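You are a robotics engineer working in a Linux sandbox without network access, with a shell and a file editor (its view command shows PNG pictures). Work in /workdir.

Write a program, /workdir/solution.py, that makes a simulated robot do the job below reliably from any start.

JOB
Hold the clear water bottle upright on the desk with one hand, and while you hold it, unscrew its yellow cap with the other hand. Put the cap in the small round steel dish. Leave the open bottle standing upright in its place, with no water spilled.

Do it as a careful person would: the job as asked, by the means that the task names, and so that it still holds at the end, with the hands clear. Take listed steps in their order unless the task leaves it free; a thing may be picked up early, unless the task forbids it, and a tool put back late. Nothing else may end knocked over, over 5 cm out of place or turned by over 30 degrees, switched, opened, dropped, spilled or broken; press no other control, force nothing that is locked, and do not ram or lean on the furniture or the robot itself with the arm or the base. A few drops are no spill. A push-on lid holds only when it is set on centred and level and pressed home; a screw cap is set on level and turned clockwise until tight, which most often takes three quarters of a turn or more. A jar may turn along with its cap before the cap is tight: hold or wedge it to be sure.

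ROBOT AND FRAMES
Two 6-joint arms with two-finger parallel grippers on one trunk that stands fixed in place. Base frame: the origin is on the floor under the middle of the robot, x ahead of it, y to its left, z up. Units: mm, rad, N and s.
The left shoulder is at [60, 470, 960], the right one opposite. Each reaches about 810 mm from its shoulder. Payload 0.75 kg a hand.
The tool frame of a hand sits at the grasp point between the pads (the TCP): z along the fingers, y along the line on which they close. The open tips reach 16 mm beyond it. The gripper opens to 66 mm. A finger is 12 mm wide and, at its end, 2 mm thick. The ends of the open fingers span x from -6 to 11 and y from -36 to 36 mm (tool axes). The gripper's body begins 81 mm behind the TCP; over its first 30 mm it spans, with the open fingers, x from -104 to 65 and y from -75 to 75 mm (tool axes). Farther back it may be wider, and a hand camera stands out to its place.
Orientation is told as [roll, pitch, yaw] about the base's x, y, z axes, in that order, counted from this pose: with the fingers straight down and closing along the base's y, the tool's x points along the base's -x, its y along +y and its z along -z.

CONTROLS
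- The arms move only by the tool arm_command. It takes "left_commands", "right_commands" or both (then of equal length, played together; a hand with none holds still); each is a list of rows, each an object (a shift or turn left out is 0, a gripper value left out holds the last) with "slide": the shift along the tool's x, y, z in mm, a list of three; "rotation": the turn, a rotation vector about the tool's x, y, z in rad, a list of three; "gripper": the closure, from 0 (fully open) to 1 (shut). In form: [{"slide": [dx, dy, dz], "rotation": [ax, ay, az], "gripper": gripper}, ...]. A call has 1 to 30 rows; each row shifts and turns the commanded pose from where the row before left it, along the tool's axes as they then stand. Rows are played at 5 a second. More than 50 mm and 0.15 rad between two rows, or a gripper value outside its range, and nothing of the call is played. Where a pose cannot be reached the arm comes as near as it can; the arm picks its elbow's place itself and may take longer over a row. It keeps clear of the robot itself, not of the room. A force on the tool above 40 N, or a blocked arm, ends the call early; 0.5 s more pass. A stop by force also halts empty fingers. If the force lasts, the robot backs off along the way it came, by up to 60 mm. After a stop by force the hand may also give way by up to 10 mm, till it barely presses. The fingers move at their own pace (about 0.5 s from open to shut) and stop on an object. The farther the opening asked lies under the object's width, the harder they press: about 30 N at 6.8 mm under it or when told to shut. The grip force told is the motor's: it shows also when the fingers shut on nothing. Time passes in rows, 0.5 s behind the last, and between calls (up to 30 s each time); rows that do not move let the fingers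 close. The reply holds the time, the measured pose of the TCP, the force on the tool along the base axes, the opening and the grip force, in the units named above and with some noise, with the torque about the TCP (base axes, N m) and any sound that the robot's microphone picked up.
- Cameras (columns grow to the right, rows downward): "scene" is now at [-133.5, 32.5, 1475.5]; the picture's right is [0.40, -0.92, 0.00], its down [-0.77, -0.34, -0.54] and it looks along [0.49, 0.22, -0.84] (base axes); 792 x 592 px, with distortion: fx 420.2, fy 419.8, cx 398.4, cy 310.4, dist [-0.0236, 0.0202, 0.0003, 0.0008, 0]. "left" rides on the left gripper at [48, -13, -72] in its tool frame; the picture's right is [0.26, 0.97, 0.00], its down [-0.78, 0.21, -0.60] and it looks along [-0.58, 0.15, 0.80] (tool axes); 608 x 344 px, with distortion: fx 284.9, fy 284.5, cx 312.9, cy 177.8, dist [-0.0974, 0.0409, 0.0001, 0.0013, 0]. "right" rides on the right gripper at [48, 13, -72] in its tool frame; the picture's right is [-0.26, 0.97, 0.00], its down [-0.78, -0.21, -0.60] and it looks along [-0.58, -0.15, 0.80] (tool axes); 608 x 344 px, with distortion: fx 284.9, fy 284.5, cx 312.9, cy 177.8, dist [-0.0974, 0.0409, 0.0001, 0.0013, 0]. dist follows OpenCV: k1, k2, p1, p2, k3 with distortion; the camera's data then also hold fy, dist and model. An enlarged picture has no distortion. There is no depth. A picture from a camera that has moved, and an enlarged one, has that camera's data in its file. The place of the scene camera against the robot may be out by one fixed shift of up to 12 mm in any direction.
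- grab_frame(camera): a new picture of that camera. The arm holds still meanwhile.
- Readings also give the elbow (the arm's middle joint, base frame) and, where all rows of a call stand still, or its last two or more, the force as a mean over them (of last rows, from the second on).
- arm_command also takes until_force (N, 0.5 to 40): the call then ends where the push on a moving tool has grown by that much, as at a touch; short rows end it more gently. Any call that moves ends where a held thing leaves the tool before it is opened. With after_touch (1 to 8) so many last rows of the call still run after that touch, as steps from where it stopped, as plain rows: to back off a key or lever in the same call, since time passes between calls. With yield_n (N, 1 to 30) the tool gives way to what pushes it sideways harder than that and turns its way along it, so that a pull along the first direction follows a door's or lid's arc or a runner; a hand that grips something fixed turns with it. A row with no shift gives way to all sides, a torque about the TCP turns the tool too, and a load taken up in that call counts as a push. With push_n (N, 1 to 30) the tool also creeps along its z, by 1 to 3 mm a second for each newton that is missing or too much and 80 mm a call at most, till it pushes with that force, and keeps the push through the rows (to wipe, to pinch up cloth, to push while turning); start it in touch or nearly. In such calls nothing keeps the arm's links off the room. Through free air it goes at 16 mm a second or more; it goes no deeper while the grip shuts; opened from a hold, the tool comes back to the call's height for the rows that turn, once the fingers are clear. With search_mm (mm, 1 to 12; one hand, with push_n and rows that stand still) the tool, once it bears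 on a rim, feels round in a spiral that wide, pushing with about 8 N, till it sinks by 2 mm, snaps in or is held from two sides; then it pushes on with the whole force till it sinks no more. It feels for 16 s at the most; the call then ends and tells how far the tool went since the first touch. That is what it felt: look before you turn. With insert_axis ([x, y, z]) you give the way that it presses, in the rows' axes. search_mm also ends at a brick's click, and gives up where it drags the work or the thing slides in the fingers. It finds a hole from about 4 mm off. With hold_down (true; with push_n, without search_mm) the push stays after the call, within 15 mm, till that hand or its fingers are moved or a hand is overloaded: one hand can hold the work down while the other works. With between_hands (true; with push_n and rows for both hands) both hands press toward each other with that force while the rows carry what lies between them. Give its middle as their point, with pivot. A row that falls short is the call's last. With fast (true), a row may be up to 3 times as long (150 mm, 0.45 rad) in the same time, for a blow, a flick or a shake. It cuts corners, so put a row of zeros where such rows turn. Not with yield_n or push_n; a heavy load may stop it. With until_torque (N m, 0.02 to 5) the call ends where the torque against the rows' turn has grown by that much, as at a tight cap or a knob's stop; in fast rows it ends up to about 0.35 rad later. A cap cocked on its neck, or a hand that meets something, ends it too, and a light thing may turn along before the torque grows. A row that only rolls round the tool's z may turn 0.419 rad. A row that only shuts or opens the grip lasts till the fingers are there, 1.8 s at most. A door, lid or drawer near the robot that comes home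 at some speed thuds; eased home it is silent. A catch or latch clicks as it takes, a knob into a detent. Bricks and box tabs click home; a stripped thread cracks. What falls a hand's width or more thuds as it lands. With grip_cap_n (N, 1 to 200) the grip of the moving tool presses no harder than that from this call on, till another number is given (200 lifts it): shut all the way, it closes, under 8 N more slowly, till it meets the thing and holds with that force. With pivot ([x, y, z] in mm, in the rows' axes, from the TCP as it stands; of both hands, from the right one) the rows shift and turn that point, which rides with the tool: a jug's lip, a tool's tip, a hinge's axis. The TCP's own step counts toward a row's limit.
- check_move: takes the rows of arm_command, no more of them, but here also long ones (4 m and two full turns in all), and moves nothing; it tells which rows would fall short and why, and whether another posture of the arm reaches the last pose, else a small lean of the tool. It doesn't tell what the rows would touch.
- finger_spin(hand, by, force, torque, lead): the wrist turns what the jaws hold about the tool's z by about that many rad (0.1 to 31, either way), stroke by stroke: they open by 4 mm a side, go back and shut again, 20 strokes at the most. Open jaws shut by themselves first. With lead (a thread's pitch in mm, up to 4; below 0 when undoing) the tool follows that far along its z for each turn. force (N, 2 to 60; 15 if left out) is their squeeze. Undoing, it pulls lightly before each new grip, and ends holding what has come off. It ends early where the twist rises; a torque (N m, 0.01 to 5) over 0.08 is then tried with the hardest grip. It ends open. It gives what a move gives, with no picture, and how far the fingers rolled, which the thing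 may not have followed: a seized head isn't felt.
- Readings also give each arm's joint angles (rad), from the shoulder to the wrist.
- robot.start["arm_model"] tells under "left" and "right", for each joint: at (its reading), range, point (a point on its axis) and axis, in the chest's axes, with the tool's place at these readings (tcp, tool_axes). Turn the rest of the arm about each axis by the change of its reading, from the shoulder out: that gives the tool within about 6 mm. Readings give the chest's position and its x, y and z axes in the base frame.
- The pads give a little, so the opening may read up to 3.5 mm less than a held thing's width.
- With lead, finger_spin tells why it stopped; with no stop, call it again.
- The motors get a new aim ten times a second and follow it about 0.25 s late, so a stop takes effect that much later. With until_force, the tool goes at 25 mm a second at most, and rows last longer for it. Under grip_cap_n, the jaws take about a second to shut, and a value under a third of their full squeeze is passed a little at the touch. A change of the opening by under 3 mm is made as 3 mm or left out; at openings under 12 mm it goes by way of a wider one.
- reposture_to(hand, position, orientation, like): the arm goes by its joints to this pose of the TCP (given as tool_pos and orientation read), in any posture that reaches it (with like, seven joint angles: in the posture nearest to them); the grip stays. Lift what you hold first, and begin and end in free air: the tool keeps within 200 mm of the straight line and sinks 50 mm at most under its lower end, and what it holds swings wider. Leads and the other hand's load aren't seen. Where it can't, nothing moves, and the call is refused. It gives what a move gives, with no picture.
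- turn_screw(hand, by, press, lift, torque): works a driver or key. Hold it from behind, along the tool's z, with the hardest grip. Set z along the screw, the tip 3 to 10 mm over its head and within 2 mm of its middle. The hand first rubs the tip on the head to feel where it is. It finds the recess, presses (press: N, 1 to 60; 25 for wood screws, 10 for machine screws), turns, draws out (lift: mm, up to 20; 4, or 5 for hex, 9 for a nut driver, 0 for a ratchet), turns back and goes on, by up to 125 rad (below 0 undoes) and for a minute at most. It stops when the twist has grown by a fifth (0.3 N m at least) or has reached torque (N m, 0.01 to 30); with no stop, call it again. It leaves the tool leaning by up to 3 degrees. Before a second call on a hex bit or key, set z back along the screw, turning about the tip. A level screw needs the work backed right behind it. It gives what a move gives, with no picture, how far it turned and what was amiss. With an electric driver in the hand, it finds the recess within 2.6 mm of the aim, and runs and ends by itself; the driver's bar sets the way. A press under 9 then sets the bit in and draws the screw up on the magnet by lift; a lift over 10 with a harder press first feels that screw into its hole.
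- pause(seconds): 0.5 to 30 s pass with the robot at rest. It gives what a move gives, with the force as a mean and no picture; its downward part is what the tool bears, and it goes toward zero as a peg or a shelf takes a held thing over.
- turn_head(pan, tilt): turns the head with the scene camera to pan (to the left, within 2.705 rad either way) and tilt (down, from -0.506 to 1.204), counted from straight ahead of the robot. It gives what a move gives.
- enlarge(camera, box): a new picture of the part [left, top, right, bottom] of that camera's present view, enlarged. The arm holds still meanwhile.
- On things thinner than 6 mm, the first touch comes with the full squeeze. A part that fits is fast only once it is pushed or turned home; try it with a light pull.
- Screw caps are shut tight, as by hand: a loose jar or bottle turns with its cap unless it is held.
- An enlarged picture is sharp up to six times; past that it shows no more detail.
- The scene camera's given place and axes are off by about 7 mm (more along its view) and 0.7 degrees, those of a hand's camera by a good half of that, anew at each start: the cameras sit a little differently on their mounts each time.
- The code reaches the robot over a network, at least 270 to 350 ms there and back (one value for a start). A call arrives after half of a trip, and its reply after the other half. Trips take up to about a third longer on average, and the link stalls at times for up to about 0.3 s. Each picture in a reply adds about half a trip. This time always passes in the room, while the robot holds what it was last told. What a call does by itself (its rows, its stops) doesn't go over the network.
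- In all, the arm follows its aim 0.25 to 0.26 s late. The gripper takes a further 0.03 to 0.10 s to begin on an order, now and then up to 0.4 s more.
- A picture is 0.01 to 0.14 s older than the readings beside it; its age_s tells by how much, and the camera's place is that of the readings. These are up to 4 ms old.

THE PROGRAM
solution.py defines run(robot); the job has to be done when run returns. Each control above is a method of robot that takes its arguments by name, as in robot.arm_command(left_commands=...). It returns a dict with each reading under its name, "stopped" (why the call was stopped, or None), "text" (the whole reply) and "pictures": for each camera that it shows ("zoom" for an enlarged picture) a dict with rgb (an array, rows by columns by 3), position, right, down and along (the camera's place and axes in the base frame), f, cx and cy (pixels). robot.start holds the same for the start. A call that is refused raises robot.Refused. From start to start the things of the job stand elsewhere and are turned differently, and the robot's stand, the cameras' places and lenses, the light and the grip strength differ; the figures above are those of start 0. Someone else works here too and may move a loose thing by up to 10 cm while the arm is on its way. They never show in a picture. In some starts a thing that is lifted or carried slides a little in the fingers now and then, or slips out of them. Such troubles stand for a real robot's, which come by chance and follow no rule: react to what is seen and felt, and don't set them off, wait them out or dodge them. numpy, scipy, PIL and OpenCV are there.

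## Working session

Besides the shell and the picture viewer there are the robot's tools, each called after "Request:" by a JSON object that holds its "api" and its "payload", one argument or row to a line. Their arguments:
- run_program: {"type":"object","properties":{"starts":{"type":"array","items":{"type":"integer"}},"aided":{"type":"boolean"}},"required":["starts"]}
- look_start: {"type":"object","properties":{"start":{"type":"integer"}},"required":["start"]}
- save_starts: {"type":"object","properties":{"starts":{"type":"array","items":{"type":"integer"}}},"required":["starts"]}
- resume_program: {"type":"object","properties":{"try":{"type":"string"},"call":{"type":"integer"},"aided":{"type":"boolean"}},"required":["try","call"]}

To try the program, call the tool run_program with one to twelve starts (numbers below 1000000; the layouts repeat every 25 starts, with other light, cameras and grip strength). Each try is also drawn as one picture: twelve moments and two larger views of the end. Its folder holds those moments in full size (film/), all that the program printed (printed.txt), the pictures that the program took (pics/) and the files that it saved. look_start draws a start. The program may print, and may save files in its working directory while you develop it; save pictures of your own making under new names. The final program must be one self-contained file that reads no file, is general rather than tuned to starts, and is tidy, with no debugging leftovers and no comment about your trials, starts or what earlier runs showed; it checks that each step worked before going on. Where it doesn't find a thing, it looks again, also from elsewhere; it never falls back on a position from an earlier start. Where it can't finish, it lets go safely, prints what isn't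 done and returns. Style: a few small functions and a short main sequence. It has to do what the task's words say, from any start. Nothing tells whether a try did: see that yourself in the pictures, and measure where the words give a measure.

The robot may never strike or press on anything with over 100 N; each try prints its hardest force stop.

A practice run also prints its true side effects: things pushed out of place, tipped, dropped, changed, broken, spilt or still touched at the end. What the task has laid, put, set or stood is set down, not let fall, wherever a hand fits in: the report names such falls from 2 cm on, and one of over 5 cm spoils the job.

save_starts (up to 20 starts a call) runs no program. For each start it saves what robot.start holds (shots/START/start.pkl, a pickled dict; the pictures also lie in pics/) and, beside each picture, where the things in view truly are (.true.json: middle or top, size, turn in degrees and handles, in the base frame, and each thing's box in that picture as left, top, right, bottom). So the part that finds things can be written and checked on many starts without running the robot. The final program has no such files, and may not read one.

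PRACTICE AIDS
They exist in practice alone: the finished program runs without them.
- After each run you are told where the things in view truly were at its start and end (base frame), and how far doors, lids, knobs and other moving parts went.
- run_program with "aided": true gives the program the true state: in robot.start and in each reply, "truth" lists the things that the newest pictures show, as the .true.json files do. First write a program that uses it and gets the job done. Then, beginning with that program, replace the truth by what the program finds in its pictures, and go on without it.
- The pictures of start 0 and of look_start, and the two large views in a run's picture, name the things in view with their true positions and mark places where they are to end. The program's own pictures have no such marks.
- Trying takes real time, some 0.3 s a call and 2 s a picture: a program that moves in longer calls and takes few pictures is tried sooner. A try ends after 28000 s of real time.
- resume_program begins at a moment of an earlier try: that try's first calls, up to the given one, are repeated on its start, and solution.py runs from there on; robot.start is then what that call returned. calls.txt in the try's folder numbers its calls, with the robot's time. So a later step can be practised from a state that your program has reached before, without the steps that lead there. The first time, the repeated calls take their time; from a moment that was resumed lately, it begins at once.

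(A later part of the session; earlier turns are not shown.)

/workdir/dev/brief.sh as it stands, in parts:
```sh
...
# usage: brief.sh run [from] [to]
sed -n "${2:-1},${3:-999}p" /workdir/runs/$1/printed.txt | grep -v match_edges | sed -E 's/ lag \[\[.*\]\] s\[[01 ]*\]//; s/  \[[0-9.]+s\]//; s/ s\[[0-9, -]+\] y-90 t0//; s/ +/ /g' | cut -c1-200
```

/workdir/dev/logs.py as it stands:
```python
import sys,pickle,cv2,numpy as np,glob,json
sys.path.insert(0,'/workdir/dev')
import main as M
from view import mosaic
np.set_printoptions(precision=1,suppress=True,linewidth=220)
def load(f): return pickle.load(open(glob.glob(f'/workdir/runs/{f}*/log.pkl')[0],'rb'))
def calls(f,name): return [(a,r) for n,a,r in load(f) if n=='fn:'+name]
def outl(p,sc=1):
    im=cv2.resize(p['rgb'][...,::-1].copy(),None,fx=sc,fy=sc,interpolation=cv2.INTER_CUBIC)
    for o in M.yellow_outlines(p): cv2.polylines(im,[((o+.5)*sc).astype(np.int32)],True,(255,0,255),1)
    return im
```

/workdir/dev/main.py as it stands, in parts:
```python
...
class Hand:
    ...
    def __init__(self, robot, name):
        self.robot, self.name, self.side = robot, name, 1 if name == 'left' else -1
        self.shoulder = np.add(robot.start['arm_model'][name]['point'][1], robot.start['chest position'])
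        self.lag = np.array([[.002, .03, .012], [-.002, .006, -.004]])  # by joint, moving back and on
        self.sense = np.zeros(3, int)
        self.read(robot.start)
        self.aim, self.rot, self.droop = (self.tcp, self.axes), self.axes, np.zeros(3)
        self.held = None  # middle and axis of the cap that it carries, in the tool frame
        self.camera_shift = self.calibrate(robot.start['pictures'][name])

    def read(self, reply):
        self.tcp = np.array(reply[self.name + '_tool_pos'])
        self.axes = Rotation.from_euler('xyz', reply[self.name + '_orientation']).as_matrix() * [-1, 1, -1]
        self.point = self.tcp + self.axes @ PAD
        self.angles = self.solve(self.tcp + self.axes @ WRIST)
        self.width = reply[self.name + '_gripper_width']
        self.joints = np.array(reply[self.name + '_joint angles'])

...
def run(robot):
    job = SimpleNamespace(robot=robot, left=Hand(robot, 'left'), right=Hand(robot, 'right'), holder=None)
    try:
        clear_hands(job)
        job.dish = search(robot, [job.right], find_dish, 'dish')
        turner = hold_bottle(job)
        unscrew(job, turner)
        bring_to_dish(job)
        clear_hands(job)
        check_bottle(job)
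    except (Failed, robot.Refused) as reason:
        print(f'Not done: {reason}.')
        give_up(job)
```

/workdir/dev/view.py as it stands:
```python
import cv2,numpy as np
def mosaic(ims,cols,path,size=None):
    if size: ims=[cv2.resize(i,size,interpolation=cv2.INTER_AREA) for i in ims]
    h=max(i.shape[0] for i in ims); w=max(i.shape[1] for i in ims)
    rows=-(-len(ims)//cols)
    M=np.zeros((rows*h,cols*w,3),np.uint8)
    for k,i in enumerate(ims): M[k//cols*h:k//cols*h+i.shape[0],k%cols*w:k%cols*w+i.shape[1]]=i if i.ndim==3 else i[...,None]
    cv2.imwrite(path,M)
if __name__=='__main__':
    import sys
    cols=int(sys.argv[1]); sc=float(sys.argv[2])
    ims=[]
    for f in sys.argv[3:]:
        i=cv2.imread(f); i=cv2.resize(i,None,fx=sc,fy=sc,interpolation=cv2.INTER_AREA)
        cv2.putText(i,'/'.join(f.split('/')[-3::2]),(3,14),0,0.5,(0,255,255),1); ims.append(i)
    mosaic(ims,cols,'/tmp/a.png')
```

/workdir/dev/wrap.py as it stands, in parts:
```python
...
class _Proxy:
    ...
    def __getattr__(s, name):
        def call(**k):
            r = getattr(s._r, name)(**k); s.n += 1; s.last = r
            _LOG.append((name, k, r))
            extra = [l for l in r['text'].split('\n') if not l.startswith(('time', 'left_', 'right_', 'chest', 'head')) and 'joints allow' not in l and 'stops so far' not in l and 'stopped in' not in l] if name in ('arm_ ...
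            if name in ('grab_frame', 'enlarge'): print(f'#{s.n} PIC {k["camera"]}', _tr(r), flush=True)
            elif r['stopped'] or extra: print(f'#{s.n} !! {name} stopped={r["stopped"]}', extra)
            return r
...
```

Request:
{"api": "run_program", "payload": {
  "starts": [9,4,22,10,3,13],
  "aided": true
}}

```text
start 9: the program ran to its end; ended at 198 s after 111 calls; force stops 0; side effects: none; picture: runs/014_start9/film.png
truly, at the start (base frame, mm): water bottle middle [474.0, 197.0, 856.0], turned 173.0 degrees; lid middle [474.0, 197.0, 960.0], turned 173.0 degrees; steel screw dish middle [480.0, -130.0, 760.0], turned -90.0 degrees; new sealing strip length middle [600.0, -16.0, 753.0], turned to -0.0 degrees (shut 0.0, open 50.0); new sealing strip length middle [600.0, -58.0, 753.0], turned to 0.0 degrees (shut 0.0, open 50.0); new sealing strip length middle [600.0, 26.0, 753.0], turned to -0.0 degrees (shut 0.0, open 50.0); new sealing strip middle [600.0, -100.0, 754.0], turned -90.0 degrees
truly, at the end (base frame, mm): water bottle middle [471.0, 195.0, 856.0], turned 173.0 degrees
truly, parts that move: new sealing strip length turns from 0 (shut) to 50 (open) degrees: -0 at the start, -0 to -0 on the way, -0 at the end; new sealing strip length turns from 0 (shut) to 50 (open) degrees: 0 at the start, 0 to 0 on the way, 0 at the end; new sealing strip length turns from 0 (shut) to 50 (open) degrees: -0 at the start, -0 to -0 on the way, -0 at the end; new sealing strip length turns from 0 (shut) to 50 (open) degrees: 0 at the start, 0 to 0 on the way, 0 at the end; new sealing strip length turns from 0 (shut) to 50 (open) degrees: -0 at the start, -0 to -0 on the way, -0 at the end; new sealing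 strip length turns from 0 (shut) to 50 (open) degrees: -0 at the start, -0 to -0 on the way, -0 at the end; rubber sealing strip length turns from 0 (shut) to 50 (open) degrees: -0 at the start, -0 to -0 on the way, -0 at the end
=========================================================================================================================================================================================================================================================================================================================================================================================================================================================================================================================================================================================================================================================================================================================================================================================================================================================================================================================================================================================================================================================================================================================================================================================================================================================================================================================================================================================================================================================================================================================================================================================================================================================================================================================================================================================================================================================================================================================================================================================================================================================================================================================================================================================================================================================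==========================================================================================================================================================================================================================================================================================================================================

start 4: the program ran to its end; ended at 155 s after 81 calls; force stops 0; side effects: none; picture: runs/014_start4/film.png
truly, at the start (base frame, mm): water bottle middle [375.0, -209.0, 856.0], turned 167.0 degrees; lid middle [375.0, -209.0, 960.0], turned 167.0 degrees; steel screw dish middle [480.0, -230.0, 760.0], turned -90.0 degrees
truly, at the end (base frame, mm): water bottle middle [376.0, -210.0, 856.0], turned 166.0 degrees; lid middle [474.0, -230.0, 760.0], turned -28.0 degrees
truly, parts that move: new sealing strip length turns from 0 (shut) to 50 (open) degrees: 0 at the start, 0 to 0 on the way, 0 at the end; new sealing strip length turns from 0 (shut) to 50 (open) degrees: -0 at the start, -0 to -0 on the way, -0 at the end; new sealing strip length turns from 0 (shut) to 50 (open) degrees: -0 at the start, -0 to -0 on the way, -0 at the end; new sealing strip length turns from 0 (shut) to 50 (open) degrees: 0 at the start, 0 to 0 on the way, 0 at the end; new sealing strip length turns from 0 (shut) to 50 (open) degrees: -0 at the start, -0 to -0 on the way, -0 at the end; new sealing strip length turns from 0 (shut) to 50 (open) degrees: -0 at the start, -0 to -0 on the way, -0 at the end; grey mouse left button slides from 0 (shut) to 1 (open) mm: -0 at the start, -0 to -0 on the way, -0 at the end
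================================================================================================================================================================================================================================================================================================================================================================================================================================================================================================================================================================================================================================================================================================================================================================================================================================================================================================================================================================================================================================================================================================================================================================================================================================================================================================================================================================================================================================================================================================================================================================================================================================================================================================================================================================================================================================================================================================================================================================================================================================================================================================================================================================================================================================================================================================================================================================================================================================================================================================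===================================================================================================

start 22: the program ran to its end; ended at 247 s after 134 calls; force stops 0; side effects: none; picture: runs/014_start22/film.png
truly, at the start (base frame, mm): water bottle middle [561.0, 76.0, 856.0], turned 22.0 degrees; lid middle [561.0, 76.0, 960.0], turned 22.0 degrees; steel screw dish middle [480.0, -180.0, 760.0], turned -90.0 degrees
truly, at the end (base frame, mm): water bottle middle [560.0, 81.0, 857.0], turned 22.0 degrees
truly, parts that move: new sealing strip length turns from 0 (shut) to 50 (open) degrees: -0 at the start, -0 to -0 on the way, -0 at the end; new sealing strip length turns from 0 (shut) to 50 (open) degrees: 0 at the start, 0 to 0 on the way, 0 at the end; new sealing strip length turns from 0 (shut) to 50 (open) degrees: -0 at the start, -0 to -0 on the way, -0 at the end; new sealing strip length turns from 0 (shut) to 50 (open) degrees: 0 at the start, 0 to 0 on the way, 0 at the end; new sealing strip length turns from 0 (shut) to 50 (open) degrees: -0 at the start, -0 to -0 on the way, -0 at the end; new sealing strip length turns from 0 (shut) to 50 (open) degrees: -0 at the start, -0 to -0 on the way, -0 at the end; rubber sealing strip length turns from 0 (shut) to 50 (open) degrees: -0 at the start, -0 to -0 on the way, -0 at the end; right release button slides from 0 (shut) to 3 (open) mm: -0 at the start, -0 to -0 on the way, -0 at the end
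================================================================================================================================================================================================================================================================================================================================================================================================================================================================================================================================================================================================================================================================================================================================================================================================================================================================================================================================================================================================================================================================================================================================================================================================================================================================================================================================================================================================================================================================================================================================================================================================================================================================================================================================================================================================================================================================================================================================================================================================================================================================================================================================================================================================================================================================================================================================================================================================================================================================================================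===================================================================================================

start 10: the program ran to its end; ended at 201 s after 122 calls; force stops 1, the hardest at 40 N; side effects: none; picture: runs/014_start10/film.png
truly, at the start (base frame, mm): water bottle middle [467.0, 70.0, 856.0], turned 1.0 degrees; lid middle [467.0, 70.0, 960.0], turned 1.0 degrees; steel screw dish middle [480.0, -130.0, 760.0], turned -90.0 degrees; new sealing strip length middle [600.0, -58.0, 753.0], turned to 0.0 degrees (shut 0.0, open 50.0); new sealing strip middle [600.0, -100.0, 754.0], turned -90.0 degrees
truly, at the end (base frame, mm): water bottle middle [469.0, 70.0, 856.0], turned 2.0 degrees
truly, parts that move: new sealing strip length turns from 0 (shut) to 50 (open) degrees: 0 at the start, 0 to 0 on the way, 0 at the end; new sealing strip length turns from 0 (shut) to 50 (open) degrees: -0 at the start, -0 to -0 on the way, -0 at the end; new sealing strip length turns from 0 (shut) to 50 (open) degrees: -0 at the start, -0 to -0 on the way, -0 at the end; new sealing strip length turns from 0 (shut) to 50 (open) degrees: 0 at the start, 0 to 0 on the way, 0 at the end; new sealing strip length turns from 0 (shut) to 50 (open) degrees: 0 at the start, 0 to 0 on the way, 0 at the end; new sealing strip length turns from 0 (shut) to 50 (open) degrees: -0 at the start, -0 to -0 on the way, -0 at the end; new sealing strip length turns from 0 (shut) to 50 (open) degrees: -0 at the start, -0 to -0 on the way, -0 at the end
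================================================================================================================================================================================================================================================================================================================================================================================================================================================================================================================================================================================================================================================================================================================================================================================================================================================================================================================================================================================================================================================================================================================================================================================================================================================================================================================================================================================================================================================================================================================================================================================================================================================================================================================================================================================================================================================================================================================================================================================================================================================================================================================================================================================================================================================================================================================================================================================================================================================================================================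===================================================================================================

start 3: the program ran to its end; ended at 249 s after 160 calls; force stops 0; side effects: none; picture: runs/014_start3/film.png
truly, at the start (base frame, mm): water bottle middle [513.0, -73.0, 856.0], turned 25.0 degrees; lid middle [513.0, -73.0, 960.0], turned 25.0 degrees; steel screw dish middle [530.0, -180.0, 760.0], turned -90.0 degrees
truly, at the end (base frame, mm): water bottle middle [513.0, -74.0, 856.0], turned 25.0 degrees
truly, parts that move: new sealing strip length turns from 0 (shut) to 50 (open) degrees: -0 at the start, -0 to -0 on the way, -0 at the end; new sealing strip length turns from 0 (shut) to 50 (open) degrees: -0 at the start, -0 to -0 on the way, -0 at the end; new sealing strip length turns from 0 (shut) to 50 (open) degrees: 0 at the start, 0 to 0 on the way, 0 at the end; new sealing strip length turns from 0 (shut) to 50 (open) degrees: 0 at the start, 0 to 0 on the way, 0 at the end; new sealing strip length turns from 0 (shut) to 50 (open) degrees: -0 at the start, -0 to -0 on the way, -0 at the end; new sealing strip length turns from 0 (shut) to 50 (open) degrees: -0 at the start, -0 to -0 on the way, -0 at the end
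================================================================================================================================================================================================================================================================================================================================================================================================================================================================================================================================================================================================================================================================================================================================================================================================================================================================================================================================================================================================================================================================================================================================================================================================================================================================================================================================================================================================================================================================================================================================================================================================================================================================================================================================================================================================================================================================================================================================================================================================================================================================================================================================================================================================================================================================================================================================================================================================================================================================================================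===================================================================================================

start 13: the program ran to its end; ended at 198 s after 113 calls; force stops 0; side effects: none; picture: runs/014_start13/film.png
truly, at the start (base frame, mm): water bottle middle [372.0, 138.0, 856.0], turned -162.0 degrees; lid middle [372.0, 138.0, 960.0], turned -162.0 degrees; new foam gasket middle [602.0, -480.0, 753.0], turned -90.0 degrees; new sealing strip length middle [600.0, -276.0, 753.0], turned to -0.0 degrees (shut 0.0, open 50.0); steel screw dish middle [480.0, -180.0, 760.0], turned -90.0 degrees; new sealing strip length middle [600.0, -234.0, 753.0], turned to -0.0 degrees (shut 0.0, open 50.0); new sealing strip length middle [600.0, -192.0, 753.0], turned to 0.0 degrees (shut 0.0, open 50.0)
truly, at the end (base frame, mm): water bottle middle [374.0, 140.0, 857.0], turned -162.0 degrees
truly, parts that move: new sealing strip length turns from 0 (shut) to 50 (open) degrees: -0 at the start, -0 to -0 on the way, -0 at the end; new sealing strip length turns from 0 (shut) to 50 (open) degrees: -0 at the start, -0 to -0 on the way, -0 at the end; new sealing strip length turns from 0 (shut) to 50 (open) degrees: 0 at the start, 0 to 0 on the way, 0 at the end; new sealing strip length turns from 0 (shut) to 50 (open) degrees: -0 at the start, -0 to -0 on the way, -0 at the end; new sealing strip length turns from 0 (shut) to 50 (open) degrees: -0 at the start, -0 to -0 on the way, -0 at the end; new sealing strip length turns from 0 (shut) to 50 (open) degrees: 0 at the start, 0 to 0 on the way, 0 at the end; grey mouse rear side button slides from 0 (shut) to 1 (open) mm: -0 at the start, -0 to -0 on the way, -0 at the end
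================================================================================================================================================================================================================================================================================================================================================================================================================================================================================================================================================================================================================================================================================================================================================================================================================================================================================================================================================================================================================================================================================================================================================================================================================================================================================================================================================================================================================================================================================================================================================================================================================================================================================================================================================================================================================================================================================================================================================================================================================================================================================================================================================================================================================================================================================================================================================================================================================================================================================================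===================================================================================================
```

```bash
cd /workdir && cat > dev/report.py <<'EOF'
from logs import *
import re,os
ims=[]
for d in sorted(sum((glob.glob(f'/workdir/runs/{a}*') for a in sys.argv[1:]),[]),key=lambda d:(d.split('/')[-1][:3],int(d.split('start')[1].split('_')[0]))):
    L=pickle.load(open(d+'/log.pkl','rb')); txt=open(d+'/printed.txt').read()
    tr={}; B=[]; 
    for n,k,r in L:
        if isinstance(r,dict) and 'truth' in r and n in('start','grab_frame'):
            for t in r['truth']:
                tr.setdefault(t['name'],[]).append(t)
    line=os.path.basename(d)
    if tr:
        b=tr['water bottle']; c=np.array([t['centre'] for t in b]); 
        line+=f" bottle{c[0][:2]} maxmove {np.linalg.norm(c-c[0],axis=1).max():.0f} maxz {c[:,2].max():.0f} tilt {max(t.get('tilt') or 0 for t in b)} yaw {np.ptp(np.unwrap([t['yaw'] for t in b],period=360)):.0f}"
        ds=np.array([t['centre'] for t in tr['steel screw dish']]); l=tr['lid'][-1]
        line+=f" dishmove {np.linalg.norm(ds[-1]-ds[0]):.0f} cap-dish {np.array(l['centre'])-ds[-1]} t{l.get('tilt')}"
    print(line)
    ev=[]
    for l in txt.split('\n'):
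        l=l.strip()
        if m:=re.match(r'(comes_off|put_in_dish|is_in_dish) -> (\w+)',l): ev.append(m[1][:3]+':'+m[2][0])
        elif m:=re.match(r'(find_cap|find_dish|spot_bottle|find_loose_cap|close_in|spot_loose_cap) -> None',l): ev.append(m[1]+'?')
        elif m:=re.match(r'lay_down -> (.*?)  \[\d',l): ev.append('lay'+re.sub(' +',' ',m[1]))
        elif m:=re.match(r'#\d+ (\w)\w+ grip \(0,\).* w=([\d.]+)',l): ev.append(f'{m[1]}{m[2]}')
        elif '!!' in l: ev.append('\n      '+l[:170]+'\n     ')
        elif l.startswith(('Not done','Traceback')) or 'Error' in l: ev.append('\n      '+l)
    print('     ',' '.join(ev))
    P=[r['pictures'][k['camera']] for n,k,r in L if n=='grab_frame']
    sc=[r['pictures']['scene'] for n,k,r in L if n=='grab_frame' and k['camera']=='scene'][-1]
    im=cv2.resize(sc['rgb'][215:405,250:570,::-1],None,fx=1.4,fy=1.4,interpolation=cv2.INTER_CUBIC); cv2.putText(im,os.path.basename(d),(3,14),0,.5,(0,255,255),1); ims.append(im)
mosaic(ims,4,'/tmp/a.png')
EOF
dev/py dev/report.py 014
```

```text
014_start3 bottle[513. -73.] maxmove 1 maxz 857 tilt 1 yaw 0 dishmove 1 cap-dish [2. 5. 0.] t0
      l52.2 r30.2 r30.6 r30.5 com:F r30.2 com:T is_:T put:T
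014_start4 bottle[ 375. -209.] maxmove 2 maxz 857 tilt 1 yaw 1 dishmove 1 cap-dish [-5.  0.  0.] t0
      find_dish? find_dish? find_dish? l51.4 r30.4 r30.4 com:T is_:T put:T
014_start9 bottle[474. 197.] maxmove 4 maxz 857 tilt 2 yaw 0 dishmove 0 cap-dish [0. 2. 0.] t0
      r55.0 l30.2 l30.7 com:T lay[405.4 0. 755.5] r30.7 is_:T put:T
014_start10 bottle[467.  70.] maxmove 3 maxz 858 tilt 1 yaw 1 dishmove 0 cap-dish [-3. -4.  0.] t0
      l52.3 
      #57 !! arm_command stopped=stopped in row 2 (right hand): the force on the tool passed its limit at 40 N (the readings are from after the stop); the commanded pose is now
      r30.6 r30.3 r30.6 com:F r30.4 com:T is_:T put:T
014_start13 bottle[372. 138.] maxmove 3 maxz 859 tilt 1 yaw 0 dishmove 0 cap-dish [-4.  2.  0.] t0
      r52.2 l30.6 l30.6 com:T lay[400.6 -60. 760.8] r30.6 is_:T put:T
014_start22 bottle[561.  76.] maxmove 5 maxz 860 tilt 2 yaw 1 dishmove 0 cap-dish [  9.   8. 295.] t5
      r52.1 l30.4 l30.4 l30.4 com:F l30.4 com:T lay[440.6 0. 760.6] r30.4 find_dish? find_dish? find_dish? 
      Not done: the dish isn't seen from above. lay[440.2 -60. 760.6]
```

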